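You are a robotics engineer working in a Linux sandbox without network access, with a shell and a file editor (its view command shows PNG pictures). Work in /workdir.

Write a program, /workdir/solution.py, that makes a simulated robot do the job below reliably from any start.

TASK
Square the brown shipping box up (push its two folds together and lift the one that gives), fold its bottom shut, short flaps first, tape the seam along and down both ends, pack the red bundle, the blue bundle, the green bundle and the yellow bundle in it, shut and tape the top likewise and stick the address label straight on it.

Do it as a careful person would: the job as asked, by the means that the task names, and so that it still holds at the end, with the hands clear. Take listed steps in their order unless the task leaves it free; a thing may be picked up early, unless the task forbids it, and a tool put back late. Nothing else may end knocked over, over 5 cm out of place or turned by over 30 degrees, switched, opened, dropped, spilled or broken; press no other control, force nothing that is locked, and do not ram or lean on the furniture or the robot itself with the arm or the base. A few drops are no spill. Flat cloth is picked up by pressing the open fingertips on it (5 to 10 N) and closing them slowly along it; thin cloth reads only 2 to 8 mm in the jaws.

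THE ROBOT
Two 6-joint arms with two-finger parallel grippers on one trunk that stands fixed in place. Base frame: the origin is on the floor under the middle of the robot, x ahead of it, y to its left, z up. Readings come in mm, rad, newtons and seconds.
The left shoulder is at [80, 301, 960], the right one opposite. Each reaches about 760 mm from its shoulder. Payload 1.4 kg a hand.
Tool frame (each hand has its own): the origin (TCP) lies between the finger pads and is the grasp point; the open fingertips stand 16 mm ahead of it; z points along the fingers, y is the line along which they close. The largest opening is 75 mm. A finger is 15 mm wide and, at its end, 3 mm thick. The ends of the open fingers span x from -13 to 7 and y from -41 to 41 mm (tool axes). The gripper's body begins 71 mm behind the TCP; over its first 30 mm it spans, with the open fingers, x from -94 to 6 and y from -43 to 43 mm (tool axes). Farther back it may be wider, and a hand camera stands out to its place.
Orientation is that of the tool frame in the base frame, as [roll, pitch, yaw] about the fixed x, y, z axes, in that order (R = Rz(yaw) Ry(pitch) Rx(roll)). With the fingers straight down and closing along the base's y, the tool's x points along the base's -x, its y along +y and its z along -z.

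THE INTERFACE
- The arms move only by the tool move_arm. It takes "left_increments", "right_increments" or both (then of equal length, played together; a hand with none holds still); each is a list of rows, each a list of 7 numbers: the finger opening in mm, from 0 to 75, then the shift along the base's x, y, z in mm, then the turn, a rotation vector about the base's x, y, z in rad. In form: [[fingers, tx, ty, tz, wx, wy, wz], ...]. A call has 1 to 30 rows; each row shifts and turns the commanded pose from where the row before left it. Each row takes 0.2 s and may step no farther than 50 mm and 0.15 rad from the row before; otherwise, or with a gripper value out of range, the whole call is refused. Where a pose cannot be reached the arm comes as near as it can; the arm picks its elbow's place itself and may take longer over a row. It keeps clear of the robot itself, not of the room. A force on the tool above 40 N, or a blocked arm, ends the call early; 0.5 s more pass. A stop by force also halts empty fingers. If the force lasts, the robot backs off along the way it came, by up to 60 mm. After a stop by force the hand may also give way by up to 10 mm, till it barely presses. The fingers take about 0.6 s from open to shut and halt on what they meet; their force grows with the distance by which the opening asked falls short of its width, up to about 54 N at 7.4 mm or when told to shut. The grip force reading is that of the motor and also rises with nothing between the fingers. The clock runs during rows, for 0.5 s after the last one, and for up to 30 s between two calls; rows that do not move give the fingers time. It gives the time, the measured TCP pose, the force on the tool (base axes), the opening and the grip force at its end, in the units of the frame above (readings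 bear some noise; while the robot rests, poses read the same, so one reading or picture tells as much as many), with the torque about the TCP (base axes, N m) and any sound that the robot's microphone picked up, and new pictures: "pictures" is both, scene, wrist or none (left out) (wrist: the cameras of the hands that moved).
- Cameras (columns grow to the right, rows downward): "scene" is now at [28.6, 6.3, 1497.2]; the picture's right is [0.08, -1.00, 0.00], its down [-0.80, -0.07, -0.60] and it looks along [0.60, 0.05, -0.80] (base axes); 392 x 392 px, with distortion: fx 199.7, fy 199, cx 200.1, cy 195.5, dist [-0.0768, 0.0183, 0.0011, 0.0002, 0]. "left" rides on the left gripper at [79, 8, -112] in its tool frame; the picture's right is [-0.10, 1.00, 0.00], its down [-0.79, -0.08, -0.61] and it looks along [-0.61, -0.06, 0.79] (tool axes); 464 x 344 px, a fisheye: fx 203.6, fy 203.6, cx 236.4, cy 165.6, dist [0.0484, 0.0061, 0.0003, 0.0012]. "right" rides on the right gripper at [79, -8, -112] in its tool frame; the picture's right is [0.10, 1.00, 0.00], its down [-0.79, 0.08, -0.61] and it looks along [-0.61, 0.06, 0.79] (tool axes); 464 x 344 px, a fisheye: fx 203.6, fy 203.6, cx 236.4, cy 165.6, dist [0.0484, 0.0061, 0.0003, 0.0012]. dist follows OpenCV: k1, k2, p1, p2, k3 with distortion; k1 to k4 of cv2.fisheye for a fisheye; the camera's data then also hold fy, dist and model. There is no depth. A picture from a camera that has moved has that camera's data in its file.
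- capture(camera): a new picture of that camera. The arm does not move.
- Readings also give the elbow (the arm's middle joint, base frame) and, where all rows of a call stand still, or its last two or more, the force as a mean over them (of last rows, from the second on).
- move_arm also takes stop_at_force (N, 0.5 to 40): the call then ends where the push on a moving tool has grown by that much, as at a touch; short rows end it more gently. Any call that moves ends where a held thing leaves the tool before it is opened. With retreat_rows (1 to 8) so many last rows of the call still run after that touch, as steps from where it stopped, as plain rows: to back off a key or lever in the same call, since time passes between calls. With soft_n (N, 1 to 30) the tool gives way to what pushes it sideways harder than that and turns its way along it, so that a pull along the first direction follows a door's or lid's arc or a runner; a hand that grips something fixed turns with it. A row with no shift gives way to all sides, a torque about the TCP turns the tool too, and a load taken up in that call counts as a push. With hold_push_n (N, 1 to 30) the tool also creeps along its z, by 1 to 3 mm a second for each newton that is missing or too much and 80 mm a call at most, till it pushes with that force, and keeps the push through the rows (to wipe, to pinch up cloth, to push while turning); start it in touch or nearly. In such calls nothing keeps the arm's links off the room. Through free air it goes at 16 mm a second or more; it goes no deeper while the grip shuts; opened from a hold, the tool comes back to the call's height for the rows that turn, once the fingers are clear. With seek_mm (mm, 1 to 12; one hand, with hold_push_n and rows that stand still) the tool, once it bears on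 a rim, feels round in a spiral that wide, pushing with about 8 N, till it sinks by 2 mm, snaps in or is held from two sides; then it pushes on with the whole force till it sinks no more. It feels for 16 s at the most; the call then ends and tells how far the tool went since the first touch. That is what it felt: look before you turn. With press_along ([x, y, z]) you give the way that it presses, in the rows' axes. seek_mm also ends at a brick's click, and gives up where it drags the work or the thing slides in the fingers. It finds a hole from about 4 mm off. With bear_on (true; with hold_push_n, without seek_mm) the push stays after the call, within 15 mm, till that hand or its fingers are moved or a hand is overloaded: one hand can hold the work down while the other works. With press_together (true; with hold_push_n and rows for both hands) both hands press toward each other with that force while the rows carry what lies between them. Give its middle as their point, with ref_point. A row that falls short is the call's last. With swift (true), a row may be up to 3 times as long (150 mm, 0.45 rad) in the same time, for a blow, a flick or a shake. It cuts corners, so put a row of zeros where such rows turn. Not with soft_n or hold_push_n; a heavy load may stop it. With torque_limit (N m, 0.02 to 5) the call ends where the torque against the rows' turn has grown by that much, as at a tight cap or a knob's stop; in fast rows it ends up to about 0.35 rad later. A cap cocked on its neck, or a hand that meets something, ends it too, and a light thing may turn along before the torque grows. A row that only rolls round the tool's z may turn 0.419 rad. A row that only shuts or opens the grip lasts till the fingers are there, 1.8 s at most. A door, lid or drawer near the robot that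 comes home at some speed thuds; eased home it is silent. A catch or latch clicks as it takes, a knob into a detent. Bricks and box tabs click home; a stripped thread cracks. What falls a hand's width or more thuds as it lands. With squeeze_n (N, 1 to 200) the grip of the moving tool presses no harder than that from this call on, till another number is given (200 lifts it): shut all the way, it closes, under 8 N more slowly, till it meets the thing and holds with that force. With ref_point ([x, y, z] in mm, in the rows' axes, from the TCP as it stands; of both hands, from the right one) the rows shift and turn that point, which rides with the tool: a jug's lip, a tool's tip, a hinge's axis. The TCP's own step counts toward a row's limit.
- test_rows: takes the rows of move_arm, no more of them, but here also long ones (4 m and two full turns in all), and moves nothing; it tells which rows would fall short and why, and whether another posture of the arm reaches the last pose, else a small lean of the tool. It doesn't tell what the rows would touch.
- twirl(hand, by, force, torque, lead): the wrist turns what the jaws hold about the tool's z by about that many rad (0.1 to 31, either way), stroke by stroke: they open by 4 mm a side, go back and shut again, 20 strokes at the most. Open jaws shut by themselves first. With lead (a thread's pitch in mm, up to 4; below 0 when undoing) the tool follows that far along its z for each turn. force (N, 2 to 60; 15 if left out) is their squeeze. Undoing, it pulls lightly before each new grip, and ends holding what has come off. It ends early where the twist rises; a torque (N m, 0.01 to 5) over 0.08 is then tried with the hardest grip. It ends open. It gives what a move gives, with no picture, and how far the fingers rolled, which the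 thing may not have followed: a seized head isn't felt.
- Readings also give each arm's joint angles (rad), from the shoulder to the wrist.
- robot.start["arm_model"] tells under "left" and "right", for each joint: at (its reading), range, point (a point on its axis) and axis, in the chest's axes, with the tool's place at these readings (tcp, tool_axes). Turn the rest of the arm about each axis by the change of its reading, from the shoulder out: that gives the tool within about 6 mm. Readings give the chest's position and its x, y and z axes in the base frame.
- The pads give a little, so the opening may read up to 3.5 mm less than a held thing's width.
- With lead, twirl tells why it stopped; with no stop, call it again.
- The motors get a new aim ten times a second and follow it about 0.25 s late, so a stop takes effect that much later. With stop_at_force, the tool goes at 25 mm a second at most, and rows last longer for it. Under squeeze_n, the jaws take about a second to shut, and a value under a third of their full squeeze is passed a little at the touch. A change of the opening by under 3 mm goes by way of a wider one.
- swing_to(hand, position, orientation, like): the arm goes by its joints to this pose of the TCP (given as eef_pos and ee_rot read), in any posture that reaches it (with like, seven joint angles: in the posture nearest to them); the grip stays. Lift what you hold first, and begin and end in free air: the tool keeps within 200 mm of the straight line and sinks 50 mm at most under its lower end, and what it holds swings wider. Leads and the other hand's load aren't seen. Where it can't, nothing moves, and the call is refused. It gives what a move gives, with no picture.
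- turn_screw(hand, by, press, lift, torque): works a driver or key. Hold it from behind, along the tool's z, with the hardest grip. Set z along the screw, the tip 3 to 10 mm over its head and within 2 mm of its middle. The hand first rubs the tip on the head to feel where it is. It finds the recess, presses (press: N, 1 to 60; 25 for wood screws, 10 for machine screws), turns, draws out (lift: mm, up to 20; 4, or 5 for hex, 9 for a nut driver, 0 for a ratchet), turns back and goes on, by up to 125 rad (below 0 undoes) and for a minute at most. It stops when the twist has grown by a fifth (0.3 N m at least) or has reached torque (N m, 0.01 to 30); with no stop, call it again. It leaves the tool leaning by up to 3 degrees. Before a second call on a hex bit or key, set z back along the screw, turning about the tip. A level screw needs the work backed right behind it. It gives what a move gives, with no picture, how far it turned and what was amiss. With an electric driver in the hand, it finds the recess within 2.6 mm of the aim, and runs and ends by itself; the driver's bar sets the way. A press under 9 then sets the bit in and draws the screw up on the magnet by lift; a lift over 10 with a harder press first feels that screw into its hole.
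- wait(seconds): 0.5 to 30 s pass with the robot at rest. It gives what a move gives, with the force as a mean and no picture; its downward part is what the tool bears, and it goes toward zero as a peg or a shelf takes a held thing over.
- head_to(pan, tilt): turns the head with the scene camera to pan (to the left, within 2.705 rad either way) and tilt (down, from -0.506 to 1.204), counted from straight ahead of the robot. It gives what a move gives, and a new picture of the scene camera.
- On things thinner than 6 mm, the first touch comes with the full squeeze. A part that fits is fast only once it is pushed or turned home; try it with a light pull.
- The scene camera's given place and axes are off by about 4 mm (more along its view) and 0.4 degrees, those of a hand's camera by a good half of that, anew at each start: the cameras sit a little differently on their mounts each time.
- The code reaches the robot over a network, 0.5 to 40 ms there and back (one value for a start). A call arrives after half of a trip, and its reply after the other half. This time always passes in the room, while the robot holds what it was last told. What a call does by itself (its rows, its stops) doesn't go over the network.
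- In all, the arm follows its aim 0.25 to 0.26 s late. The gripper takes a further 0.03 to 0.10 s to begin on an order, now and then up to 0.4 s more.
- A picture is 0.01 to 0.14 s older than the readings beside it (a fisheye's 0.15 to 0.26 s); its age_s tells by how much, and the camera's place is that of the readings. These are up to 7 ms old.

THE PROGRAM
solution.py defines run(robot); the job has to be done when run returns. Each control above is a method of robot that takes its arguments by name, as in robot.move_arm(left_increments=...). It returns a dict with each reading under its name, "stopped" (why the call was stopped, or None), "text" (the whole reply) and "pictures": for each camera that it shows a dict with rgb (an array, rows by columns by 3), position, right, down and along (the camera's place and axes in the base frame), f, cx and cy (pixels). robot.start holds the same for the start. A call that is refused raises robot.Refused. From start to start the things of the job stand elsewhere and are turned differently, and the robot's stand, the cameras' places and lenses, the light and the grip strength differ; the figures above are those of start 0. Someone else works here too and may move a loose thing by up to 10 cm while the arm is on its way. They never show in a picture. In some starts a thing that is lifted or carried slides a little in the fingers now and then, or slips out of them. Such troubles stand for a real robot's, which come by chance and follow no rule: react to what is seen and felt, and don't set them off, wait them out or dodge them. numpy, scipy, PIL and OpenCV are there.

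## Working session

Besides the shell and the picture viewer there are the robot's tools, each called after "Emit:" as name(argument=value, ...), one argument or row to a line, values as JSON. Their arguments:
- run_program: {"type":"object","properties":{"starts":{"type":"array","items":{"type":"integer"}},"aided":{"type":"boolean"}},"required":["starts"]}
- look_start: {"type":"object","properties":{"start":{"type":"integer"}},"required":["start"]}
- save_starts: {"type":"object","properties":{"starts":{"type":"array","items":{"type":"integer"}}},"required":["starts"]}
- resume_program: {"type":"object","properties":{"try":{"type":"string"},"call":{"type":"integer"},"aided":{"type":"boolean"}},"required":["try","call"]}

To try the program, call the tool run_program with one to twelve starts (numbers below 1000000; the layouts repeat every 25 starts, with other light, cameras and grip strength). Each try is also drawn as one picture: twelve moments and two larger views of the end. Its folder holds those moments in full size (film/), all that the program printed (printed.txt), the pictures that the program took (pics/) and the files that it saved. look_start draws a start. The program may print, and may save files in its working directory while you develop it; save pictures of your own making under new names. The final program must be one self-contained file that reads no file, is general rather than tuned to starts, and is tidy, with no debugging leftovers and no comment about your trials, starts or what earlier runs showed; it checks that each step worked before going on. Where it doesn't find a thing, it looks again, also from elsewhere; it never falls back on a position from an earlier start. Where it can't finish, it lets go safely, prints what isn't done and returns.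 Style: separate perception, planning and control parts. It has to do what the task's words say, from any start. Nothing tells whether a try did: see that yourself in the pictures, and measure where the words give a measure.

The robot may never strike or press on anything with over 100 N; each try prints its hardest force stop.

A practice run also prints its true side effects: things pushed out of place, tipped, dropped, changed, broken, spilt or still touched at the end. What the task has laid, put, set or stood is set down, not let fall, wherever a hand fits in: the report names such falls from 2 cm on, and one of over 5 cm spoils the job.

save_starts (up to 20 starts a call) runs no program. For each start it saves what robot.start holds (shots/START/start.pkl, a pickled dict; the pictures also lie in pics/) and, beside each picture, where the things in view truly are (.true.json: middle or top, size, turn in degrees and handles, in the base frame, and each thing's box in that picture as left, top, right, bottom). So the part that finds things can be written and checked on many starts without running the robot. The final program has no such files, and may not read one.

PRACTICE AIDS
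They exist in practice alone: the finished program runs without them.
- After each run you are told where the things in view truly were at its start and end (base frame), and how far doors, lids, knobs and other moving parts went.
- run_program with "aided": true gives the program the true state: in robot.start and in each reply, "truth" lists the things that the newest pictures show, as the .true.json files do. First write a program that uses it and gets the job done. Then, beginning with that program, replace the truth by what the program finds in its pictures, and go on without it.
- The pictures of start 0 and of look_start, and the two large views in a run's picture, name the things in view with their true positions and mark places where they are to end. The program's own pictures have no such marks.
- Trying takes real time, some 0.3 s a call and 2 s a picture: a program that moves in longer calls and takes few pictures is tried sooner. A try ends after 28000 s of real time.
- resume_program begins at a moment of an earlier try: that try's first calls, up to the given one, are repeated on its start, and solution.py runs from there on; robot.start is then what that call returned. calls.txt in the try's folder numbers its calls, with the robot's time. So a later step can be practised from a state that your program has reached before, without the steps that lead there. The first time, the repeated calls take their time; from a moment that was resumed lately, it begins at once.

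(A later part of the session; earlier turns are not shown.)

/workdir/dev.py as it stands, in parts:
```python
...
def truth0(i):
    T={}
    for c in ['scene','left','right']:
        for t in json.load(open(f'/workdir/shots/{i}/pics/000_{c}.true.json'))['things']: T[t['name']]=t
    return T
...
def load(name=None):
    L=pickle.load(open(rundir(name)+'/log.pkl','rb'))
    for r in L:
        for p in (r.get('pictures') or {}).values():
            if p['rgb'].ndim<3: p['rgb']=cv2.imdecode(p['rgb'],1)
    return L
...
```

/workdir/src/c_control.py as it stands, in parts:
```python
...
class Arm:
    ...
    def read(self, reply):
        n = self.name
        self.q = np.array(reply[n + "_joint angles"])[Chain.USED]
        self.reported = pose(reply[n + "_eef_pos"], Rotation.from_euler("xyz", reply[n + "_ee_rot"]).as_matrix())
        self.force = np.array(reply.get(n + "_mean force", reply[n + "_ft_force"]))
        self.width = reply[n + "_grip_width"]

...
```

```bash
cd /workdir; cat src/a_geom.py; cat src/c_control.py
```

```text
import math
import numpy as np
import cv2
from scipy.optimize import least_squares
from scipy.spatial.transform import Rotation

# ============================================================================
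# Geometry
# ============================================================================
EX, EY, EZ = np.eye(3)
rad = math.radians
deg = math.degrees


def vec(*a):
    return np.array(a, float)


def unit(v):
    v = np.asarray(v, float)
    return v / np.linalg.norm(v)


def rot(v):
    return Rotation.from_rotvec(np.array(v, float)).as_matrix()


def rotvec(R):
    return Rotation.from_matrix(R).as_rotvec()


def rx(a):
    return rot(EX * rad(a))


def ry(a):
    return rot(EY * rad(a))


def rz(a):
    return rot(EZ * rad(a))


def pose(p=(0, 0, 0), R=None):
    T = np.eye(4)
    T[:3, 3] = p
    if R is not None:
        T[:3, :3] = R
    return T


def inv(T):
    return pose(-T[:3, :3].T @ T[:3, 3], T[:3, :3].T)


def apply(T, p):
    return np.asarray(p, float) @ T[:3, :3].T + T[:3, 3]


def shifted(T, d):
    return pose(T[:3, 3] + d, T[:3, :3])


def placed(point, R, local):
    """The pose with axes R that puts its own point `local` at `point`."""
    return pose(np.asarray(point, float) - R @ np.asarray(local, float), R)


def aim(z, x):
    """Tool axes with the fingers along z and the camera side toward x."""
    z = unit(z)
    y = unit(np.cross(z, x))
    return np.column_stack([np.cross(y, z), y, z])


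def blend(A, B, s):
    w = rotvec(B[:3, :3] @ A[:3, :3].T)
    return pose(A[:3, 3] + s * (B[:3, 3] - A[:3, 3]), rot(w * s) @ A[:3, :3])


def gap(A, B):
    """Distance (mm) and angle (rad) between two poses."""
    return (float(np.linalg.norm(A[:3, 3] - B[:3, 3])),
            float(np.linalg.norm(rotvec(B[:3, :3] @ A[:3, :3].T))))


def wrap(a, period=360.0):
    return (a + period / 2) % period - period / 2


class Chain:
    """Kinematics of one arm, from the robot's own description."""
    USED = [0, 1, 3, 4, 5, 6]

    def __init__(self, model, chest):
        u = self.USED
        self.at = np.array(model["at"])[u]
        self.lo, self.hi = np.array(model["range"])[u].T
        self.lo[2] = 0.34  # the robot won't stretch its elbow any farther
        self.points = np.array(model["point"])[u] + chest
        self.axes = np.array([unit(model["axis"][i]) for i in u])
        self.skews = [np.cross(np.eye(3), a) for a in self.axes]
        U, _, Vt = np.linalg.svd(np.array(model["tool_axes"]).T)
        self.tool = pose(np.array(model["tcp"]) + chest, U @ Vt)

    def forward(self, q):
        """Tool pose, and a point on and the direction of each joint axis."""
        R, t = np.eye(3), np.zeros(3)
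        points, axes = [], []
        for p, a, K, d in zip(self.points, self.axes, self.skews, q - self.at):
            points.append(R @ p + t)
            axes.append(R @ a)
            Q = np.eye(3) + math.sin(d) * K + (1 - math.cos(d)) * K @ K
            R, t = R @ Q, t + R @ (p - Q @ p)
        return pose(t, R) @ self.tool, np.array(points), np.array(axes)

    def jacobian(self, q):
        T, points, axes = self.forward(q)
        return T, np.vstack([np.cross(axes, T[:3, 3] - points).T, axes.T])

    def inverse(self, goal, q, bias=0.0, rounds=40):
        """Readings near q (the joints lie bias off them) for a pose, and the miss in mm."""
        q = np.array(q, float)
        weight = vec(1, 1, 1, 200, 200, 200)
        for _ in range(rounds):
            T, J = self.jacobian(q + bias)
            e = weight * np.r_[goal[:3, 3] - T[:3, 3], rotvec(goal[:3, :3] @ T[:3, :3].T)]
            if np.linalg.norm(e) < 0.2:
                break
            J = J * weight[:, None]
            step = np.linalg.solve(J.T @ J + 30 * np.eye(6), J.T @ e)
            q = np.clip(q + step * min(1, 0.5 / np.abs(step).max()), self.lo, self.hi)
        return q, float(np.linalg.norm(e))

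    def margin(self, q):
        return float(np.minimum(q - self.lo, self.hi - q).min())


class View:
    """One picture with its lens and its camera's pose."""

    def __init__(self, picture):
        self.rgb = np.asarray(picture["rgb"], np.uint8)
        U, _, Vt = np.linalg.svd(np.column_stack([picture[k] for k in ("right", "down", "along")]))
        self.pose = pose(picture["position"], U @ Vt)
        self.focal = vec(picture["f"], picture.get("fy", picture["f"]))
        self.centre = vec(picture["cx"], picture["cy"])
        self.fisheye = picture.get("model") == "fisheye"
        self.dist = np.r_[picture.get("dist", []), np.zeros(5)][:5]

    def _bend(self, xy):
        k1, k2, p1, p2, k3 = self.dist
        x, y = xy[..., 0], xy[..., 1]
        r2 = np.minimum(x * x + y * y, 4.0)
        g = 1 + r2 * (k1 + r2 * (k2 + r2 * k3))
        return np.stack([x * g + 2 * p1 * x * y + p2 * (r2 + 2 * x * x),
                         y * g + p1 * (r2 + 2 * y * y) + 2 * p2 * x * y], -1)

    def _fish(self, a):
        k, a2 = self.dist, a * a
        return a * (1 + a2 * (k[0] + a2 * (k[1] + a2 * (k[2] + a2 * k[3]))))

    def project(self, points, camera=None):
        c = apply(inv(self.pose if camera is None else camera), points)
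        if self.fisheye:
            r = np.maximum(np.hypot(c[..., 0], c[..., 1]), 1e-9)
            xy = c[..., :2] * (self._fish(np.arctan2(r, c[..., 2])) / r)[..., None]
        else:
            xy = self._bend(c[..., :2] / np.maximum(c[..., 2:], 1.0))
        return xy * self.focal + self.centre

    def rays(self, pixels):
        seen = (np.asarray(pixels, float) - self.centre) / self.focal
        if self.fisheye:
            r = np.maximum(np.linalg.norm(seen, axis=-1, keepdims=True), 1e-9)
            a = r.copy()
            for _ in range(12):
                a -= 0.75 * (self._fish(a) - r)
            d = np.concatenate([seen / r * np.sin(a), np.cos(a)], -1)
        else:
            xy = seen.copy()
            for _ in range(12):
                xy -= self._bend(xy) - seen
            d = np.concatenate([xy, np.ones_like(xy[..., :1])], -1)
            d /= np.linalg.norm(d, axis=-1, keepdims=True)
        return d @ self.pose[:3, :3].T

    def on_plane(self, pixels, point, normal=EZ):
        d, o = self.rays(pixels), self.pose[:3, 3]
        return o + d * ((np.asarray(point) - o) @ normal / (d @ normal))[..., None]

    def at_height(self, pixels, z):
        return self.on_plane(pixels, EZ * z)

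    def sample(self, points, image=None):
        """The picture's colours at a grid of points in space."""
        uv = self.project(points).astype(np.float32)
        return cv2.remap(self.rgb if image is None else image, uv[..., 0], uv[..., 1], cv2.INTER_LINEAR)
class Block:
    """A cuboid, for judging clearances."""

    def __init__(self, place, size):
        self.place, self.half = place, np.asarray(size, float) / 2

    def distance(self, points):
        d = np.abs(apply(inv(self.place), points)) - self.half
        return np.linalg.norm(np.maximum(d, 0), axis=-1) + np.minimum(d.max(-1), 0)


def lattice(xs, ys, zs):
    return np.stack(np.meshgrid(xs, ys, zs, indexing="ij"), -1).reshape(-1, 3).astype(float)


def hand_outline(width):
    """Points on the fingers, the gripper's body and the camera, in the tool frame."""
    parts = []
    for s in np.linspace(0, 1, 8):
        across = np.linspace(width / 2, width / 2 + 3 + 27 * s, 2 + int(2 * s))
        parts.append(lattice(np.linspace(-13 - 77 * s, 6, 3 + int(6 * s)), np.r_[across, -across], [16 - 71 * s]))
    parts.append(lattice(np.linspace(-94, 6, 9), np.linspace(-45, 45, 8), [-71, -86, -101]))
    turn = np.linspace(0, 2 * np.pi, 12, endpoint=False)
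    parts += [np.c_[34 * np.cos(turn) - 44, 34 * np.sin(turn), np.full(12, z)] for z in range(-115, -210, -15)]
    parts.append(lattice([73, 85, 97], [-14, 0, 14], [-103, -115, -127]))
    parts.append(lattice(np.arange(10, 70, 12), [-5, 5], [-118]))
    return np.vstack(parts)




# ============================================================================
# Control
# ============================================================================
HANDS = ("left", "right")
DOWN = aim(-EZ, -EX)
OPEN, SHUT = 75.0, 0.0
TIP = vec(0, 0, 16)


class Trouble(Exception):
    """A step can't be done or didn't work."""


class Arm:
    """One arm: its calibrated kinematics, its readings and what it was last told."""
    FLEX = np.radians([0, 0.055, 0.02, 0.45, 0, 0])      # unsensed bending, rad per N m
    PLAY = np.radians([0, 0, 0, 0, 0.3, 0.45])           # play that a load takes up
    LAG = vec(6, 15, 16, 14, 16, 10) / 1000              # how far friction lets a joint trail
    STIFFNESS = vec(80, 80, 80, 10, 10, 10)              # N m per rad

    def __init__(self, name, model, reply):
        self.name = name
        self.side = 1 if name == "left" else -1
        self.chain = Chain(model, np.array(reply["chest position"]))
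        self.offsets, self.shift, self.mount = np.zeros(6), np.zeros(3), np.eye(4)
        self.load = None                    # (middle in the tool frame, weight)
        self.push = np.zeros(3)             # force to exert, in base axes,
        self.push_point = TIP               # at this point of the tool
        self.pushing = np.zeros(3)
        self.trim = np.zeros(6)
        self.read(reply)
        self.grip = min(self.width, OPEN)
        self.rebase()

    def read(self, reply):
        n = self.name
        self.q = np.array(reply[n + "_joint angles"])[Chain.USED]
        self.reported = pose(reply[n + "_eef_pos"], Rotation.from_euler("xyz", reply[n + "_ee_rot"]).as_matrix())
        self.force = np.array(reply.get(n + "_mean force", reply[n + "_ft_force"]))
        self.width = reply[n + "_grip_width"]

    def rebase(self):
        """Take the arm's aim to be where it now stands."""
        self.aimed, self.trend = self.q.copy(), np.zeros(6)
        self.told = self.chain.forward(self.q + self.yielding(self.q))[0]

    def torques(self, q, own=True):
        T, points, axes = self.chain.forward(q)
        weights = [(apply(T, self.load[0]), self.load[1], 6)] if self.load else []
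        if own:
            weights += [(apply(T, (-40, 0, -110)), 8.8, 6), (points[4], 3.9, 4),
                        (points[3], 5.9, 3), (points[2], 12.8, 2)]
        torque = np.zeros(6)
        for place, newtons, joints in weights:
            lever = (place - points[:joints]) / 1000
            torque[:joints] += newtons * (lever[:, 0] * axes[:joints, 1] - lever[:, 1] * axes[:joints, 0])
        return torque

    def sag(self, q):
        torque = self.torques(q)
        return self.FLEX * torque + self.PLAY * np.tanh(torque / 0.1)

    def yielding(self, q):
        """How far beyond q the motors have to aim in order to rest at q."""
        T, points, axes = self.chain.forward(q)
        pushing = np.cross(axes, apply(T, self.push_point) - points) @ self.pushing / 1000
        return self.trim + (pushing - self.torques(q, own=False)) / self.STIFFNESS

    def pose_at(self, q):
        return shifted(self.chain.forward(q + self.offsets + self.sag(q))[0], self.shift)

    @property
    def pose(self):
        return self.pose_at(self.q)

    @property
    def goal(self):
        return self.pose_at(self.aimed)

    def solve(self, T, seed=None):
        """Joint readings that put the true tool at T, and the miss in mm."""
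        q = self.aimed if seed is None else seed
        for _ in range(2):
            q, miss = self.chain.inverse(shifted(T, -self.shift), q, self.offsets + self.sag(q))
        return q, miss

    def posture(self, T):
        """As solve, but from scratch: the usual elbow-up posture."""
        d = T[:3, 3] - 170 * T[:3, 2] - self.chain.points[0]
        turn = math.atan2(d[1], d[0]) * self.chain.axes[0, 2]
        best = None
        for pitch, roll in ((0.6, 0), (0.3, 1.5), (0.3, -1.5), (-0.5, 0)):
            found = self.solve(T, vec(turn, 0.5, 1.5, pitch, 1.57, roll))
            if best is None or found[1] < best[1]:
                best = found
            if best[1] < 1:
                break
        return best

    def row(self, q):
        """The next row of a move, so that the joints come to rest at q."""
        self.trend = np.clip(self.trend + (q - self.aimed) / 0.006, -1, 1)
        self.aimed = q
        change = self.push - self.pushing
        self.pushing = self.pushing + change * min(1, 3.0 / max(np.linalg.norm(change), 0.1))
        ahead = np.clip(q + self.LAG * self.trend + self.yielding(q), self.chain.lo, self.chain.hi)
        T, before = self.chain.forward(ahead)[0], self.told
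        far, turn = gap(before, T)
        self.told = T = blend(before, T, min(1, 49 / max(far, 1), 0.147 / max(turn, 0.01)))
        return [float(v) for v in (self.grip, *(T[:3, 3] - before[:3, 3]), *rotvec(T[:3, :3] @ before[:3, :3].T))]


class Rig:
    """Both arms and the cameras, in true (calibrated) coordinates."""

    def __init__(self, robot):
        self.robot = robot
        self.arms = {h: Arm(h, robot.start["arm_model"][h], robot.start) for h in HANDS}
        self.left, self.right = self.arms["left"], self.arms["right"]
        self.head_mount = np.eye(4)
        self.reply = robot.start

    def note(self, reply):
        if "left_eef_pos" in reply:
            self.reply = reply
            for arm in self.arms.values():
                arm.read(reply)
        return reply

    def view(self, camera):
        view = View(self.note(self.robot.capture(camera=camera))["pictures"][camera])
        if camera == "scene":
            view.pose = view.pose @ self.head_mount
        else:
            arm = self.arms[camera]
            view.pose = arm.pose @ inv(arm.reported) @ view.pose @ arm.mount
        return view

    def play(self, tracks, rest=0, **options):
        """Run joint tracks ({arm: [q, ...]}) together. False if the robot stopped them."""
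        count = max(len(t) for t in tracks.values()) + rest
        for first in range(0, count, 30):
            steps = range(first, min(first + 30, count))
            rows = {a.name + "_increments": [a.row(t[min(i, len(t) - 1)]) for i in steps] for a, t in tracks.items()}
            reply = self.note(self.robot.move_arm(**rows, **options))
            for arm in tracks:
                if reply["stopped"] or arm.name + " hand out of reach" in reply["text"]:
                    arm.rebase()
            if reply["stopped"]:
                return False
        return True

    def move(self, paths, step=30.0, **options):
        """Straight lines through tool poses ({arm: pose or poses}); step is in mm per row."""
        paths = {a: [a.goal] + (p if isinstance(p, list) else [p]) for a, p in paths.items()}
        tracks = {a: [a.aimed] for a in paths}
        for k in range(1, max(len(p) for p in paths.values())):
            legs = {a: (p[min(k - 1, len(p) - 1)], p[min(k, len(p) - 1)]) for a, p in paths.items()}
            far, turn = np.max([gap(*leg) for leg in legs.values()], axis=0)
            count = max(1, math.ceil(max(far / step, turn / min(0.12, step / 200))))
            for arm, leg in legs.items():
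                for i in range(1, count + 1):
                    q, miss = arm.solve(blend(*leg, i / count), tracks[arm][-1])
                    if miss > 12:
                        raise Trouble(f"the {arm.name} arm can't reach {leg[1][:3, 3].round()}")
                    tracks[arm].append(q)
        return self.play({a: t[1:] for a, t in tracks.items()}, **options)

    def swing(self, goals, step=42.0, **options):
        """Go by the joints to tool poses ({arm: pose})."""
        ends, count = {}, 1
        for arm, T in goals.items():
            ends[arm], miss = arm.posture(T)
            if miss > 12:
                raise Trouble(f"the {arm.name} arm can't reach {T[:3, 3].round()}")
            way = [arm.pose_at(q) for q in np.linspace(arm.aimed, ends[arm], 9)]
            far, turn = 8 * np.max([gap(A, B) for A, B in zip(way, way[1:])], axis=0)
            count = max(count, math.ceil(max(far / step, turn / min(0.12, step / 200))))
        return self.play({a: list(np.linspace(a.aimed, q, count + 1)[1:]) for a, q in ends.items()}, **options)

    def jaws(self, widths, rows=3, **options):
        for arm, width in widths.items():
            arm.grip = float(width)
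        return self.play({a: [a.aimed] * rows for a in widths}, **options)

    def settle(self, *arms, within=2.0, rounds=2):
        """In free air: take out what the arms still lie off their goals."""
        for _ in range(rounds):
            off = [a for a in arms if max(np.multiply(gap(a.pose, a.goal), (1, 120))) > within]
            if not off:
                return
            for arm in off:
                arm.trim = arm.trim + 0.8 * (arm.aimed - arm.q)
            self.play({a: [a.aimed] for a in off})
```

```bash
cd /workdir; cat mk.py exp/model.py exp/harness.py; cat out.sh; cat dry.py
```

```text
# usage: mk.py exp/file.py [try call]   -> builds solution.py (dev build)
import sys,glob,pickle,base64
src=''.join(open(f).read() for f in sorted(glob.glob('/workdir/src/*.py')))
st,n0='',0
if len(sys.argv)>2:
    d=sorted(glob.glob(f'/workdir/runs/{sys.argv[2]}*'))[0]; n0=int(sys.argv[3])
    st=base64.b64encode([r for r in pickle.load(open(d+'/log.pkl','rb')) if r['n']==n0][0]['state']).decode()
s=src+open('/workdir/exp/model.py').read()+f'N0={n0}\nSTATE={st!r}\n'+open('/workdir/exp/harness.py').read()+open(sys.argv[1]).read()
compile(s,'solution.py','exec'); open('/workdir/solution.py','w').write(s)
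MODEL={'left': {'at': [-0.02793, 0.3084, 0.0, 1.56591, 1.2617, 1.58092, -0.04695], 'range': [[-2.58309, 3.01942], [-1.53589, 2.05949], [0.0, 0.0], [0.03491, 3.05433], [-1.53589, 1.53589], [0.03491, 3.10669], [-2.05949, 2.05949]], 'point': [[60.0, 300.0, -40.9], [80.0, 300.5, 0.0], [80.0, 300.5, 0.0], [160.1, 302.8, 251.5], [411.7, 309.8, 235.6], [451.6, 310.9, 161.8], [412.3, 310.2, 126.3]], 'axis': [[0.0, 0.0, -1.0], [-0.0279, 0.9996, 0.0], [0.0, 0.0, 0.0], [-0.0279, 0.9996, 0.0], [-0.0279, 0.9996, 0.0], [0.9996, 0.0279, 0.0057], [-0.0054, -0.0104, 0.9999]], 'slides': [False, False, False, False, False, False, False], 'tcp': [369.1, 312.4, -4.9], 'tool_axes': [[-0.9998, 0.0191, -0.0052], [0.0191, 0.9998, 0.0105], [0.0054, 0.0104, -0.9999]]}, 'right': {'at': [0.82205, 0.39305, 0.0, 1.44967, 1.29503, 1.56155, 0.81193], 'range': [[-2.58309, 3.01942], [-1.53589, 2.05949], [0.0, 0.0], [0.03491, 3.05433], [-1.53589, 1.53589], [0.03491, 3.10669], [-2.05949, 2.05949]], 'point': [[60.0, -300.0, -40.9], [73.6, -285.3, 0.0], [73.6, -285.3, 0.0], [142.4, -211.3, 243.9], [314.0, -26.6, 235.8], [341.1, 2.6, 162.0], [314.1, -26.1, 126.5]], 'axis': [[0.0, 0.0, 1.0], [-0.7326, 0.6807, 0.0], [0.0, 0.0, 0.0], [-0.7326, 0.6807, 0.0], [-0.7326, 0.6807, 0.0], [-0.6807, -0.7326, -0.0036], [-0.0044, 0.009, -1.0]], 'slides': [False, False, False, False, False, False, False], 'tcp': [269.5, -25.3, -4.3], 'tool_axes': [[-0.9999, -0.0101, 0.0043], [-0.0101, 0.9999, 0.0091], [-0.0044, 0.009, -1.0]]}}

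# ---- development harness (never part of the final program) ----
import pickle, sys, traceback, base64, time as _time
np.set_printoptions(precision=1, suppress=True, linewidth=170)
class Proxy:
    def __init__(s,robot):
        s._r=robot; s.start=dict(robot.start); s.start.setdefault('arm_model',MODEL); s.Refused=robot.Refused; s.log=[]; s.truth={}; s.n=N0; s.rig=None; s.job=None; s._keep(robot.start,'start',{})
    def _keep(s,r,name,kw):
        s.seen={}
        for t in r.get('truth',[]) or []: s.seen[t['name'].replace('brown shipping box','').strip() or 'box']=t
        s.truth.update(s.seen); s.log.append(dict(r,call=name,kw=kw,n=s.n))
    def state(s):
        if s.rig is None: return None
        st={h:{k:v for k,v in a.__dict__.items() if k!='chain'} for h,a in s.rig.arms.items()}; st['head']=s.rig.head_mount
        st['job']={k:v for k,v in s.job.__dict__.items() if k not in('rig','left','right','robot')} if s.job is not None else {}
        return pickle.dumps(_plain(st))
    def mark(s):
        if 'state' not in s.log[-1]: s.log[-1]['state']=s.state()
    def __getattr__(s,name):
        f=getattr(s._r,name)
        def g(**kw):
            s.mark(); s.n+=1
            r=f(**kw); s._keep(r,name,kw)
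            if r.get('stopped'): print(f'  [{s.n}] STOP',r['stopped'])
            for l in r['text'].split('\n'):
                if not l.startswith(('left_','right_','time','chest','head','left joints allow','right joints allow','pictures','truth','camera')) and l.strip() and name!='capture': print(f'  [{s.n}] !',l[:200])
            return r
        return g
def _plain(x):
    if isinstance(x,dict): return {k:_plain(v) for k,v in x.items()}
    if isinstance(x,(list,tuple)): return type(x)(_plain(v) for v in x)
    if type(x).__name__ in globals() and hasattr(x,'__dict__'): return {'__class':type(x).__name__,**_plain(x.__dict__)}
    return x
def _rich(x):
    if isinstance(x,dict):
        d={k:_rich(v) for k,v in x.items() if k!='__class'}
        if '__class' not in x: return d
        c=globals()[x['__class']]; o=c.__new__(c); o.__dict__.update(d); return o
    if isinstance(x,(list,tuple)): return type(x)(_rich(v) for v in x)
    return x
CAL={0:dict(left=([-.49,-.55,.11,1.71,-.85,-5.49],[8.5,-3.8,1.5]),right=([.06,-.25,.41,-.21,.59,2.06],[-1,.6,2.5])),
     2:dict(left=([-.47,-.08,-.59,-3.37,-.81,-1.26],[-14.7,0,6.9]),right=([.18,-.34,0,-3.26,1.57,-1.94],[-12.7,3.7,6.2])),
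     6:dict(left=([.17,-.42,.82,1.95,.43,-.94],[13.6,.2,3.6]),right=([-.17,-.12,-.74,1.98,-.4,-.58],[7.8,2,2.5]))}
def devrig(P,cal=None,job=None):
    g=job.rig if job else Rig(P); P.rig=g; P.job=job
    if cal is not None:
        for h,a in g.arms.items(): a.offsets=np.radians(CAL[cal][h][0]); a.shift=vec(*CAL[cal][h][1])
    if STATE:
        st=_rich(pickle.loads(base64.b64decode(STATE)))
        for h,a in g.arms.items(): a.__dict__.update(st[h])
        g.head_mount=st['head']
        if job: job.__dict__.update(st['job'])
    return g
def snap(tag='',*cams):
    P=PROXY; seen={}
    for c in cams or ('scene',):
        P.capture(camera=c); P.log[-1]['tag']=tag; seen.update(P.seen)
    out=[]
    for k,t in sorted(seen.items()):
        if 'now' in t: out.append(''.join(w[0] for w in k.replace('back','k').split())+'=%.0f'%t['now'])
        elif k=='box': out.append(f"box{t['centre']} yaw{t['yaw']} tilt{t['tilt']}")
    print(f'[{P.n}] t={P.rig.reply["time"]} {tag}:',' '.join(out))
def true_blocks(T=None):
    T=T or PROXY.truth; out={'table':Block(pose((650,0,720)),(900,1500,40))}
    for k,t in T.items():
        if 'bundle' in k or k=='label feeder': out[k]=Block(pose(t['centre'],rz(t['yaw'])),t['size'])
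        elif 'flap' in k:
            d=unit(np.subtract(t['centre'],t['pivot'])); out[k]=Block(pose(t['centre'],aim(d,t['axis'])),(164 if k[0] in 'lr' else 234,4,86))
        elif 'wall' in k:
            d=unit(np.subtract(t['centre'],t['pivot'])); out[k]=Block(pose(t['centre'],aim(d,t['axis'])),(101,4,170 if k[0] in 'lr' else 240))
        elif k=='blue tape gun' and t['centre'][2]<775:
            G=pose(t['handles'][0],rz(t['yaw'])); out['roll']=Block(G@pose((129,27,0)),(100,100,58)); out['handle']=Block(G,(122,22,32))
    return out
def near(limit=6):
    for h,a in PROXY.rig.arms.items():
        loc=hand_outline(a.width); pts=apply(a.pose,loc)
        o=[f'{k}:{d.min():.0f}@{loc[d.argmin()].round()}' for k,b in true_blocks().items() for d in [b.distance(pts)] if d.min()<limit]
        if o: print('   near',h,*o)
def where(tag=''):
    g=PROXY.rig
    print(f'[{PROXY.n}] {tag}',*[f"| {h[0]} {a.pose[:3,3]} e{a.pose[:3,3]-a.goal[:3,3]} r{rotvec(a.pose[:3,:3]@a.goal[:3,:3].T)*57.3} F{a.force} w{a.width}" for h,a in g.arms.items()])
_row=Arm.row
def _marked(a,q): PROXY.mark(); return _row(a,q)
Arm.row=_marked
def run(robot):
    global PROXY
    P=PROXY=Proxy(robot); old=sys.stdout; sys.stdout=open('out.txt','w',buffering=1); t0=_time.time()
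    try: main(P)
    except BaseException: traceback.print_exc(file=sys.stdout)
    finally:
        P.mark(); print('END call',P.n,'real',round(_time.time()-t0),'cpu',round(_time.process_time()))
        for r in P.log:
            r['pictures']={c:dict(p,rgb=cv2.imencode('.jpg',p['rgb'],[1,96,cv2.IMWRITE_JPEG_SAMPLING_FACTOR,cv2.IMWRITE_JPEG_SAMPLING_FACTOR_444])[1]) for c,p in (r.get('pictures') or {}).items()}
        pickle.dump(P.log,open('log.pkl','wb')); sys.stdout=old
cd /workdir; rm -f tmp/a.png; d=$(ls -d runs/$1* | tail -1); echo $d; sed 's/  */ /g; s/\[ /[/g; s/ \]/]/g' $d/out.txt
# kinematic dry run of solution.py: dry.py START | dry.py TRY CALL
exec(open('/workdir/dev.py').read())
import runpy
if len(sys.argv)>2:
    L=load(sys.argv[1]); L=[r for r in L if r['n']<=int(sys.argv[2])]; s=dict([r for r in L if 'left_eef_pos' in r][-1]); s['truth']=list({t['name']:t for r in L for t in r.get('truth') or []}.values()); s['pictures']=start(0)['pictures']
else: s=start(int(sys.argv[1])); s['truth']=list(truth0(int(sys.argv[1])).values())
class Fake:
    Refused=RuntimeError
    def __init__(f): f.start=s; f.r=dict(s); f.C=chains(); f.q={h:np.array(s[h+'_joint angles'])[Chain.USED] for h in HANDS}; f.T={h:f.C[h].forward(f.q[h])[0] for h in HANDS}; f.m={h:f.q[h].copy() for h in HANDS}
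    def capture(f,camera): return dict(f.r,pictures={camera:s['pictures'][camera]})
    def wait(f,**k): return dict(f.r,pictures={})
    def head_to(f,**k): return f.capture('scene')
    def move_arm(f,**k):
        for h in HANDS:
            for r in k.get(h+'_increments',[]):
                f.T[h]=pose(f.T[h][:3,3]+r[1:4],rot(r[4:])@f.T[h][:3,:3]); f.q[h],e=f.C[h].inverse(f.T[h],f.q[h]); f.r[h+'_grip_width']=r[0]
                f.m[h]=np.clip(f.m[h],f.q[h]-Arm.LAG,f.q[h]+Arm.LAG)
            T=f.C[h].forward(f.m[h])[0]; f.r[h+'_eef_pos']=list(T[:3,3]); f.r[h+'_ee_rot']=list(Rotation.from_matrix(T[:3,:3]).as_euler('xyz')); f.r[h+'_joint angles']=list(np.insert(f.m[h],2,0))
        f.r['text']=''; f.r['stopped']=None
        return dict(f.r,pictures={})
os.makedirs('/workdir/tmp/dry',exist_ok=True); os.chdir('/workdir/tmp/dry'); runpy.run_path('/workdir/solution.py')['run'](Fake())
o=open('out.txt').read(); print(o[o.index('Traceback'):][-900:] if 'Traceback' in o else 'dry ok '+o.split('\n')[-2])
```

```bash
cd /workdir; cat dev.py show.py zoom.py; for f in e7 e11 e13 e14; do echo "#### $f"; cat exp/$f.py; done
```

```text
import sys, pickle, json, glob, os
exec(open('/workdir/src/a_geom.py').read())
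np.set_printoptions(precision=2, suppress=True, linewidth=170)
def start(i): return pickle.load(open(f'/workdir/shots/{i}/start.pkl','rb'))
def truth0(i):
    T={}
    for c in ['scene','left','right']:
        for t in json.load(open(f'/workdir/shots/{i}/pics/000_{c}.true.json'))['things']: T[t['name']]=t
    return T
def chains(i=0):
    s=start(i); return {h:Chain(s['arm_model'][h],np.array(s['chest position'])) for h in('left','right')}
def save(name,rgb,f=1):
    if f!=1: rgb=cv2.resize(rgb,None,fx=f,fy=f,interpolation=cv2.INTER_CUBIC)
    cv2.imwrite(f'/workdir/tmp/{name}.png',np.ascontiguousarray(rgb[...,::-1]) if rgb.ndim==3 else rgb)
def grid(ims,n):
    ims=list(ims); h=max(i.shape[0] for i in ims); w=max(i.shape[1] for i in ims)
    ims=[np.pad(i if i.ndim==3 else np.dstack([i]*3),((0,h-i.shape[0]),(0,w-i.shape[1]),(0,0))) for i in ims]
    while len(ims)%n: ims.append(np.zeros_like(ims[0]))
    return np.vstack([np.hstack(ims[r:r+n]) for r in range(0,len(ims),n)])
def ortho(v,x0,x1,y0,y1,z,res=1.0,step=50):
    X,Y=np.meshgrid(np.arange(x1,x0,-res),np.arange(y1,y0,-res),indexing='ij')
    im=v.sample(np.dstack([X,Y,X*0+z])).copy(); o=im.copy()
    for x in range(int(np.ceil(x0/step))*step,int(x1),step):
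        r=int((x1-x)/res); cv2.line(o,(0,r),(im.shape[1],r),(0,255,255))
    for y in range(int(np.ceil(y0/step))*step,int(y1),step):
        c=int((y1-y)/res); cv2.line(o,(c,0),(c,im.shape[0]),(0,255,255))
    im=cv2.addWeighted(im,.8,o,.2,0)
    for x in range(int(np.ceil(x0/step))*step,int(x1),step): cv2.putText(im,str(x),(2,int((x1-x)/res)+4),0,.35,(255,255,0))
    for y in range(int(np.ceil(y0/step))*step,int(y1),step): cv2.putText(im,str(y),(int((y1-y)/res)-14,10),0,.35,(255,255,0))
    return im
for _f in sorted(glob.glob('/workdir/src/*.py'))[1:]: exec(compile(open(_f).read(),_f,'exec'))
def rundir(name=None): return sorted(glob.glob(f'/workdir/runs/{name or ""}*'))[-1]
def load(name=None):
    L=pickle.load(open(rundir(name)+'/log.pkl','rb'))
    for r in L:
        for p in (r.get('pictures') or {}).values():
            if p['rgb'].ndim<3: p['rgb']=cv2.imdecode(p['rgb'],1)
    return L
def arms(i=0):
    s=start(i); return [Arm(h,s['arm_model'][h],s) for h in HANDS]
# usage: show.py [run] [cols] [scale] [call numbers...]  -> tmp/a.png, montage of tagged pictures
exec(open('/workdir/dev.py').read())
a=sys.argv[1:]+['']*3; L=load(a[0] if a[0] not in('','-') else None); sel=[int(x) for x in a[3:] if x]; ims=[]
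for r in L:
    if (r['n'] in sel) if sel else 'tag' in r:
        for c,p in r['pictures'].items():
            if c=='scene':
                v=View(p); u=v.project(vec(450,0,850)); k=p['f']*.58
                im=cv2.warpAffine(p['rgb'],np.float32([[k/232,0,u[0]-k],[0,k/232,u[1]-k*172/232]]),(464,344),flags=cv2.INTER_CUBIC|cv2.WARP_INVERSE_MAP)
            else: im=p['rgb'][::-1,::-1].copy()
            cv2.putText(im,f"{r['n']} {r.get('tag','')}",(4,14),0,.5,(255,255,0)); ims.append(im)
save('a',grid(ims,int(a[1] or 3)),float(a[2] or 1))
# usage: zoom.py run cols scale x0 y0 w h [calls] -> tmp/a.png: crops of tagged hand pictures (rotated 180)
exec(open('/workdir/dev.py').read())
a=sys.argv[1:]; L=load(a[0] if a[0]!='-' else None); x,y,w,h=map(int,a[3:7]); sel=[int(v) for v in a[7:]]; ims=[]
for r in L:
    if (r['n'] in sel) if sel else 'tag' in r:
        for c,p in r['pictures'].items():
            if c=='scene' and not sel: continue
            im=p['rgb'] if c=='scene' else p['rgb'][::-1,::-1]
            im=cv2.resize(im[y:y+h,x:x+w],None,fx=float(a[2]),fy=float(a[2]),interpolation=cv2.INTER_CUBIC); cv2.putText(im,f"{r['n']} {r.get('tag','')}",(4,14),0,.5,(255,255,0)); ims.append(im)
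save('a',grid(ims,int(a[1])))
#### e7
def main(P):
    g=devrig(P,6); L,R=g.left,g.right
    X=440; W=75
    RL=rx(-40)@DOWN; RR=rx(13)@DOWN
    def right(al,inward=0):
        r=170
        return placed((X,-60-r*math.cos(rad(al))+inward-4*math.sin(rad(al)),735+r*math.sin(rad(al))-np.interp(al,[14,40],[0,8])),RR,(0,-W/2,16))
    L.grip=0; R.grip=W; R.push_point=vec(0,-W/2,8)
    g.swing({L:placed((X,195,800),RL,TIP),R:shifted(right(2,-10),(0,0,70))})
    g.move({L:placed((X,192,750),RL,TIP),R:shifted(right(2,-10),(0,0,8))},15,rest=1); g.settle(L,R)
    g.move({L:placed((X,190,739),RL,TIP),R:right(2,-10)},10); where()
    g.move({L:placed((X,182,739),RL,TIP),R:right(2)},5); where()
    for F in (16,22,28,33):
        L.push=vec(0,-F,-2); R.push=vec(0,F,0); g.jaws({L:0,R:W},rows=7); where(F)
        g.move({R:right(14)},6); where(); snap(str(F),'left','right')
        if P.truth['back wall']['now']<172 or P.truth['left wall']['now']>8: break
        g.move({R:right(2)},10)
    else: return
    a0=14; L.push=vec(0,-2,-1); R.push=vec(0,2,0); g.jaws({L:0,R:W},rows=4)
    for a1 in (40,65,90,105,120):
        if a1==90: RL=rx(-52)@DOWN
        g.move({L:placed((X,182,739),RL,TIP),R:[right(a) for a in np.linspace(a0,a1,8)[1:]]},15,rest=2); a0=a1; where(); snap(str(a1),'scene','right')
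    g.note(P.wait(seconds=5)); where()
    for a1 in (100,80,60,40,20):
        R.push=vec(0,0,0); g.move({R:[shifted(right(a),(0,0,10)) for a in np.linspace(a0,a1,8)[1:]]},20,rest=2); a0=a1; where(); snap(str(a1),'scene')
#### e11
def main(P):
    g=devrig(P,6); L,R=g.left,g.right
    X=455; W=75
    RR=ry(-30)@rx(13)@DOWN
    def right(al,up=0):
        r=170
        return placed((X,-64-r*math.cos(rad(al)),727+up+r*math.sin(rad(al))),RR,(0,-W/2,16))
    R.push=vec(0,1,-3); L.push=vec(0,0,0)
    g.move({R:right(100)},10)
    g.move({L:[shifted(L.goal,(-10,40,50)),shifted(L.goal,(-190,150,130))]},20); snap('out')
    a0=100
    for top in (135,155):
        R.push=vec(0,1,-1)
        g.move({R:[right(a) for a in np.linspace(a0,top,8)[1:]]},12,rest=2); where(); snap(str(top))
        R.push=vec(0,0,0)
        g.move({R:[right(a,u) for a,u in zip(np.linspace(top,85,12)[1:],[6,12,12,12,12,12,12,14,18,26,40])]},10,rest=2); snap('released')
        a0=P.truth['left wall']['now']
        if a0>85: break
        g.move({R:[right(a0-8,40),right(a0-8,10),right(a0)]},12)
#### e13
def main(P):
    g=devrig(P,6); L,R=g.left,g.right; A=(L,R); psi=rad(40)
    def hand(a,B,out=0):
        z=vec(math.sin(psi),-a.side*math.cos(psi),0)
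        return B@placed((0,a.side*(124+out),0),ry(24)@aim(z,-EX),(6,0,16))
    B0=pose((475,89,829),rz(-5))
    def box(ph):
        s=ph/90; h=89*math.cos(rad(ph))+137*math.sin(rad(ph))+(8 if 0<ph<90 else 0)
        return pose((475-45*s,89-89*s,740+h),rz(-5+5*s)@ry(ph))
    for a in A: a.grip=60; a.push_point=vec(6,0,16); a.push=vec(0,0,0)
    g.move({R:shifted(R.goal,(-60,-150,30))})
    g.swing({a:shifted(hand(a,B0,40),(0,0,40)) for a in A}); g.move({a:hand(a,B0,15) for a in A}); g.settle(L,R); near()
    g.move({a:hand(a,B0,0) for a in A},6)
    for a in A: a.push=vec(0,-6*a.side,0)
    g.jaws({L:60,R:60}); where(); snap('squeeze','scene','left'); near()
    for p0,p1 in((0,45),(45,90)):
        g.move({a:[hand(a,box(p)) for p in np.linspace(p0,p1,7)[1:]] for a in A},15,rest=2); where(); snap(str(p1))
    for a in A: a.push=vec(0,0,0)
    g.jaws({L:60,R:60}); B=box(90)
    g.move({a:[hand(a,B,30),shifted(hand(a,B,50),(-30,0,30))] for a in A},15); snap('free'); near()
#### e14
def main(P):
    g=devrig(P,6); L,R=g.left,g.right; A=(L,R)
    B=pose((436,0,923),rz(1))
    def hand(a,ang,r=72):
        s=a.side; d=vec(0,-s*math.sin(rad(ang)),math.cos(rad(ang))); n=vec(0,s*math.cos(rad(ang)),math.sin(rad(ang)))
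        return B@placed(vec(0,122*s,0)+r*d+2*n,rz(-90*s)@ry(-np.interp(ang,[0,90,135],[60,42,35]))@DOWN,(np.interp(ang,[30,50],[-13,6]),0,16))
    for a in A: a.grip=0
    g.move({a:hand(a,-15) for a in A}); g.settle(L,R); a0=-15
    for top in (10,25,40,55,70,85,100,115,130,100,80,60,40,20):
        g.move({a:[hand(a,x) for x in np.linspace(a0,top,4)[1:]] for a in A},12,rest=2); a0=top; snap(str(top))
        print('      ',*[f'e{a.pose[:3,3]-a.goal[:3,3]} F{a.force}' for a in A])
```

```bash
cd /workdir; for f in e9 e10; do echo "#### $f"; cat exp/$f.py; done; python3 - <<'E'
exec(open('/workdir/dev.py').read())
for k,t in truth0(6).items(): print(k,t)
E
sh out.sh 020 | tail -12
```

```text
#### e9
def gunpose(P):
    t=P.truth['blue tape gun']; print('   gun',{k:t[k] for k in('centre','yaw','tilt','handles','foot_top_z')})
def main(P):
    g=devrig(P,2); L,R=g.left,g.right
    G=pose((343,-296,769),rz(-1)); ga=50
    hold=pose((30,0,0),aim((math.cos(rad(ga)),0,-math.sin(rad(ga))),-EX))
    T=G@hold; R.grip=55
    g.swing({R:T@pose((0,0,-70)),L:pose((380,130,880),rz(-60)@ry(-30)@DOWN)}); g.settle(R)
    g.move({R:T},12,rest=2); g.settle(R); where(); snap('at','right')
    g.jaws({R:0},rows=5); where(); snap('grip','right'); gunpose(P)
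    g.move({R:shifted(T,(0,0,80))},10,rest=3); where(); print(g.reply['right_wrist_torque']); snap('up','right','scene'); gunpose(P)
    g.move({R:shifted(T,(0,0,70))},10,rest=3); where(); print(g.reply['right_wrist_torque'])
    R.load=(apply(inv(hold),(110,10,0)),4.0)
    head=vec(228,-15,0)
    def put(p,Rg): return placed(p,Rg,head)@hold
    g.move({R:put((520,-100,900),rz(30))}); where(); snap('a','right','scene'); gunpose(P)
    for tag,p,Rg,TL in [('top',(430,40,850),rz(50),pose((425,50,885),rz(-40)@ry(-15)@DOWN)),
                        ('front',(430,40,880),rz(50),pose((450,70,900),rz(-90)@ry(-40)@DOWN)),
                        ('side',(430,40,880),rz(30),pose((420,80,900),rz(-60)@ry(-40)@DOWN)),
                        ('under',(430,40,880),rz(30)@rx(70),pose((420,90,900),rz(-60)@ry(-40)@DOWN)),
                        ('roll',(430,40,880),rz(50)@rx(-70),pose((420,90,900),rz(-60)@ry(-40)@DOWN))]:
        g.move({L:TL@pose((0,0,-50))}); g.move({R:put(p,Rg)}); g.move({L:TL},rest=2); where(); snap(tag,'left'); gunpose(P)
#### e10
ROL=vec(235,-30,0)
def gun(c,s,a,h,th):
    u=-s*math.cos(rad(th))-EZ*math.sin(rad(th)); v=-s*math.sin(rad(th))+EZ*math.cos(rad(th))
    return placed(c+s*a+EZ*h,np.column_stack([u,v,np.cross(u,v)]),ROL)
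def main(P):
    g=devrig(P,2); L,R=g.left,g.right; ga=50
    hold=pose((30,0,0),aim((math.cos(rad(ga)),0,-math.sin(rad(ga))),-EX))
    R.push_point=apply(inv(hold),ROL)
    c=vec(500,-120,754); s=rz(-175)@EX
    def at(a,h,th=35): return gun(c,s,a,h+12,th)@hold
    def info(tag):
        print('   roller',apply(R.pose,R.push_point),'goal',apply(R.goal,R.push_point),'F',R.force,g.reply['right_wrist_torque'],'L',L.force); snap(tag,'left','scene')
        print('  ',[k for k in P.truth if 'tape' in k])
    TL=placed((420,-10,770),rz(-90)@ry(-35)@DOWN,TIP)
    g.move({L:TL,R:at(0,60)}); L.push=vec(0,0,-8); g.move({L:shifted(TL,(0,0,-16))},8,rest=2); g.settle(R); info('above')
    g.move({R:at(0,0)},8,rest=2); R.push=vec(0,0,-4); g.jaws({R:0}); info('press')
    g.move({R:at(40,0)},8); info('40')
    g.move({R:at(80,0)},8); info('80'); R.push=vec(0,0,0)
    g.move({R:at(130,40)},8); info('lift')
    g.move({R:at(95,30)},8); info('back')
    g.move({R:at(60,60)},8); info('peel')
red bundle {'name': 'red bundle', 'centre': [571.0, 227.0, 757.0], 'size': [135.0, 45.0, 34.0], 'yaw': -179.0, 'tilt': 0, 'foot_top_z': [740.0, 774.0], 'box': [332, 198, 348, 213]}
brown shipping box inside {'name': 'brown shipping box inside', 'top': [415.0, 60.0, 828.0], 'size': [228.0, 158.0], 'yaw': -90.0}
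blue bundle {'name': 'blue bundle', 'centre': [379.0, 372.0, 757.0], 'size': [135.0, 45.0, 34.0], 'yaw': 169.0, 'tilt': 0, 'foot_top_z': [740.0, 774.0], 'box': [383, 138, 430, 195]}
green bundle {'name': 'green bundle', 'centre': [566.0, 431.0, 757.0], 'size': [135.0, 45.0, 34.0], 'yaw': 16.0, 'tilt': 0, 'foot_top_z': [740.0, 774.0], 'box': [369, 198, 399, 238]}
yellow bundle {'name': 'yellow bundle', 'centre': [589.0, 305.0, 757.0], 'size': [135.0, 45.0, 34.0], 'yaw': 177.0, 'tilt': 0, 'foot_top_z': [740.0, 774.0], 'box': [340, 203, 369, 243]}
address label {'name': 'address label', 'centre': [435.0, -470.0, 815.0], 'size': [76.0, 114.0, 0.0], 'yaw': -90.0, 'tilt': 0, 'foot_top_z': [814.0, 816.0], 'box': [20, 142, 61, 190]}
brown shipping box back bottom flap {'name': 'brown shipping box back bottom flap', 'centre': [366.0, -110.0, 752.0], 'handles': [[331.0, -149.0, 752.0]], 'moves': 'turns', 'axis': [0.0, -1.0, 0.0], 'pivot': [409.0, -110.0, 752.0], 'now': 0.0, 'shut_open': [90.0, 0.0], 'box': [133, 106, 267, 162]}
brown shipping box front bottom flap {'name': 'brown shipping box front bottom flap', 'centre': [366.0, 60.0, 742.0], 'handles': [[331.0, 99.0, 742.0]], 'moves': 'turns', 'axis': [0.0, 1.0, 0.0], 'pivot': [409.0, 60.0, 742.0], 'now': 0.0, 'shut_open': [90.0, 0.0], 'box': [230, 115, 349, 160]}
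brown shipping box left bottom flap {'name': 'brown shipping box left bottom flap', 'centre': [370.0, 95.0, 749.0], 'handles': [[335.0, 68.0, 750.0]], 'moves': 'turns', 'axis': [0.0, -1.0, 0.03], 'pivot': [413.0, 95.0, 749.0], 'now': 0.0, 'shut_open': [90.0, 0.0], 'box': [261, 123, 349, 170]}
brown shipping box back wall {'name': 'brown shipping box back wall', 'centre': [460.0, -110.0, 752.0], 'moves': 'turns', 'axis': [-1.0, 0.0, 0.0], 'pivot': [460.0, -230.0, 750.0], 'now': 178.0, 'shut_open': [90.0, 0.0], 'box': [139, 149, 261, 198]}
brown shipping box left wall {'name': 'brown shipping box left wall', 'centre': [460.0, 95.0, 749.0], 'moves': 'turns', 'axis': [-1.0, 0.0, 0.0], 'pivot': [460.0, 10.0, 750.0], 'now': 2.0, 'shut_open': [90.0, 0.0], 'box': [252, 163, 335, 200]}
brown shipping box back top flap {'name': 'brown shipping box back top flap', 'centre': [554.0, -110.0, 752.0], 'handles': [[589.0, -110.0, 752.0]], 'moves': 'turns', 'axis': [0.0, 1.0, 0.0], 'pivot': [511.0, -110.0, 752.0], 'now': 0.0, 'shut_open': [90.0, 0.0], 'box': [177, 192, 250, 222]}
brown shipping box front top flap {'name': 'brown shipping box front top flap', 'centre': [554.0, 60.0, 742.0], 'handles': [[589.0, 60.0, 742.0]], 'moves': 'turns', 'axis': [0.0, -1.0, 0.0], 'pivot': [511.0, 60.0, 742.0], 'now': 0.0, 'shut_open': [90.0, 0.0], 'box': [245, 198, 252, 220]}
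brown shipping box left top flap {'name': 'brown shipping box left top flap', 'centre': [550.0, 95.0, 749.0], 'handles': [[585.0, 95.0, 749.0]], 'moves': 'turns', 'axis': [0.0, 1.0, -0.03], 'pivot': [507.0, 95.0, 749.0], 'now': 0.0, 'shut_open': [90.0, 0.0], 'box': [247, 197, 280, 223]}
blue tape gun {'name': 'blue tape gun', 'centre': [473.0, -326.0, 769.0], 'size': [307.0, 125.0, 58.0], 'yaw': 2.0, 'tilt': 0, 'foot_top_z': [740.0, 798.0], 'handles': [[381.0, -347.0, 769.0]], 'box': [70, 102, 138, 228]}
 e[4.1 -8.2 12.1] F[0.1 -1.1 3.9] e[0.2 10.4 7.1] F[0.8 1.1 3.1]
[90] t=112.2 100: kbf=0 kw=92 box[355.0, 6.0, 876.0] yaw-90.0 tilt90 fbf=1 lbf=100 ltf=1 lw=88 rbf=106 rtf=-0 rw=88
 e[-0.6 -3.3 1.4] F[-0.1 -0.2 -0.9] e[-3.4 5.7 -2.7] F[-0.6 0.4 -0.5]
[92] t=113.8 80: kbf=0 kw=92 box[355.0, 5.0, 876.0] yaw-90.0 tilt90 fbf=1 lbf=83 ltf=1 lw=88 rbf=86 rtf=-0 rw=88
 e[-1.9 -3.1 -0.9] F[-0.4 -1.2 -1.3] e[-2.1 2.2 -3.2] F[0.1 1.1 -0.8]
[94] t=115.4 60: kbf=0 kw=92 box[355.0, 5.0, 876.0] yaw-90.0 tilt90 fbf=1 lbf=66 ltf=1 lw=88 rbf=68 rtf=-0 rw=88
 e[-2.1 -0.4 -4.4] F[-0.3 -0.7 -2.4] e[-4.2 0.3 -8.] F[-0.7 0.5 -2.4]
[96] t=117.0 40: kbf=0 kw=92 box[355.0, 5.0, 876.0] yaw-90.0 tilt90 fbf=1 lbf=66 ltf=1 lw=88 rbf=65 rtf=-0 rw=88
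 e[-2. 0.2 -5.] F[4.2 -1. 0.6] e[-2.7 0.5 -5.1] F[3.9 0.7 0.9]
[98] t=118.7 20: kbf=0 kw=92 box[355.0, 5.0, 876.0] yaw-90.0 tilt90 fbf=1 lbf=66 ltf=1 lw=88 rbf=65 rtf=-0 rw=88
 e[-2.5 0.8 -4.1] F[3.8 -0.8 0.6] e[-3.8 0.4 -6.7] F[2.7 0.2 -0.1]
END call 98 real 28 cpu 1
```

View /workdir/start0/pics/000_scene.png

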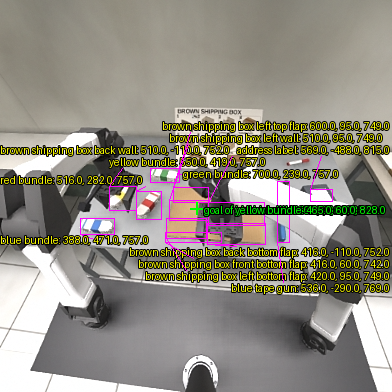

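```bash
cd /workdir
ls -lat tmp | head -40; ls runs/020_start6 runs/020_start6/film
```

```text
total 1416
drwxr-xr-x 3 agent agent    4096 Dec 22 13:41 .
-rw-r--r-- 1 agent agent     699 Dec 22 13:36 t.py
drwxr-xr-x 9 agent agent    4096 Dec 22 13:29 ..
drwxr-xr-x 2 agent agent    4096 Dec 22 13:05 dry
-rw-r--r-- 1 agent agent  109132 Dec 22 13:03 calib.pkl
-rw-r--r-- 1 agent agent 1322316 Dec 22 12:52 b.png
runs/020_start6:
calls.txt
film
film.png
log.pkl
out.txt
pics
printed.txt
solution.py

runs/020_start6/film:
00_83s.png
01_93s.png
02_97s.png
03_100s.png
04_102s.png
05_105s.png
06_107s.png
07_110s.png
08_112s.png
09_115s.png
10_117s.png
11_119s.png
```

```bash
cd /workdir; cat > tmp/t.py <<'E'
exec(open('/workdir/dev.py').read())
L=load('002'); print([(r['n'],list(r['pictures'])) for r in L if r.get('pictures')][:40])
E
python3 tmp/t.py; ls runs/002_start0 runs/002_start0/pics | head -40; cat runs/020_start6/printed.txt | tail -20
```

```text
runs/002_start0:
calls.txt
film
film.png
log.pkl
pics
printed.txt
solution.py

runs/002_start0/pics:
000_left.json
000_left.png
000_right.json
000_right.png
000_scene.json
000_scene.png
002_right.json
002_right.png
002_scene.json
002_scene.png
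003_right.json
003_right.png
003_scene.json
003_scene.png
004_right.json
004_right.png
005_right.json
005_right.png
006_right.json
006_right.png
008_right.json
008_right.png
009_right.json
009_right.png
009_scene.json
009_scene.png
010_right.json
010_right.png
011_right.json
011_right.pngTraceback (most recent call last):
  File "/workdir/tmp/t.py", line 2, in <module>
    L=load('002'); print([(r['n'],list(r['pictures'])) for r in L if r.get('pictures')][:40])
                           ~^^^^^
KeyError: 'n'
```

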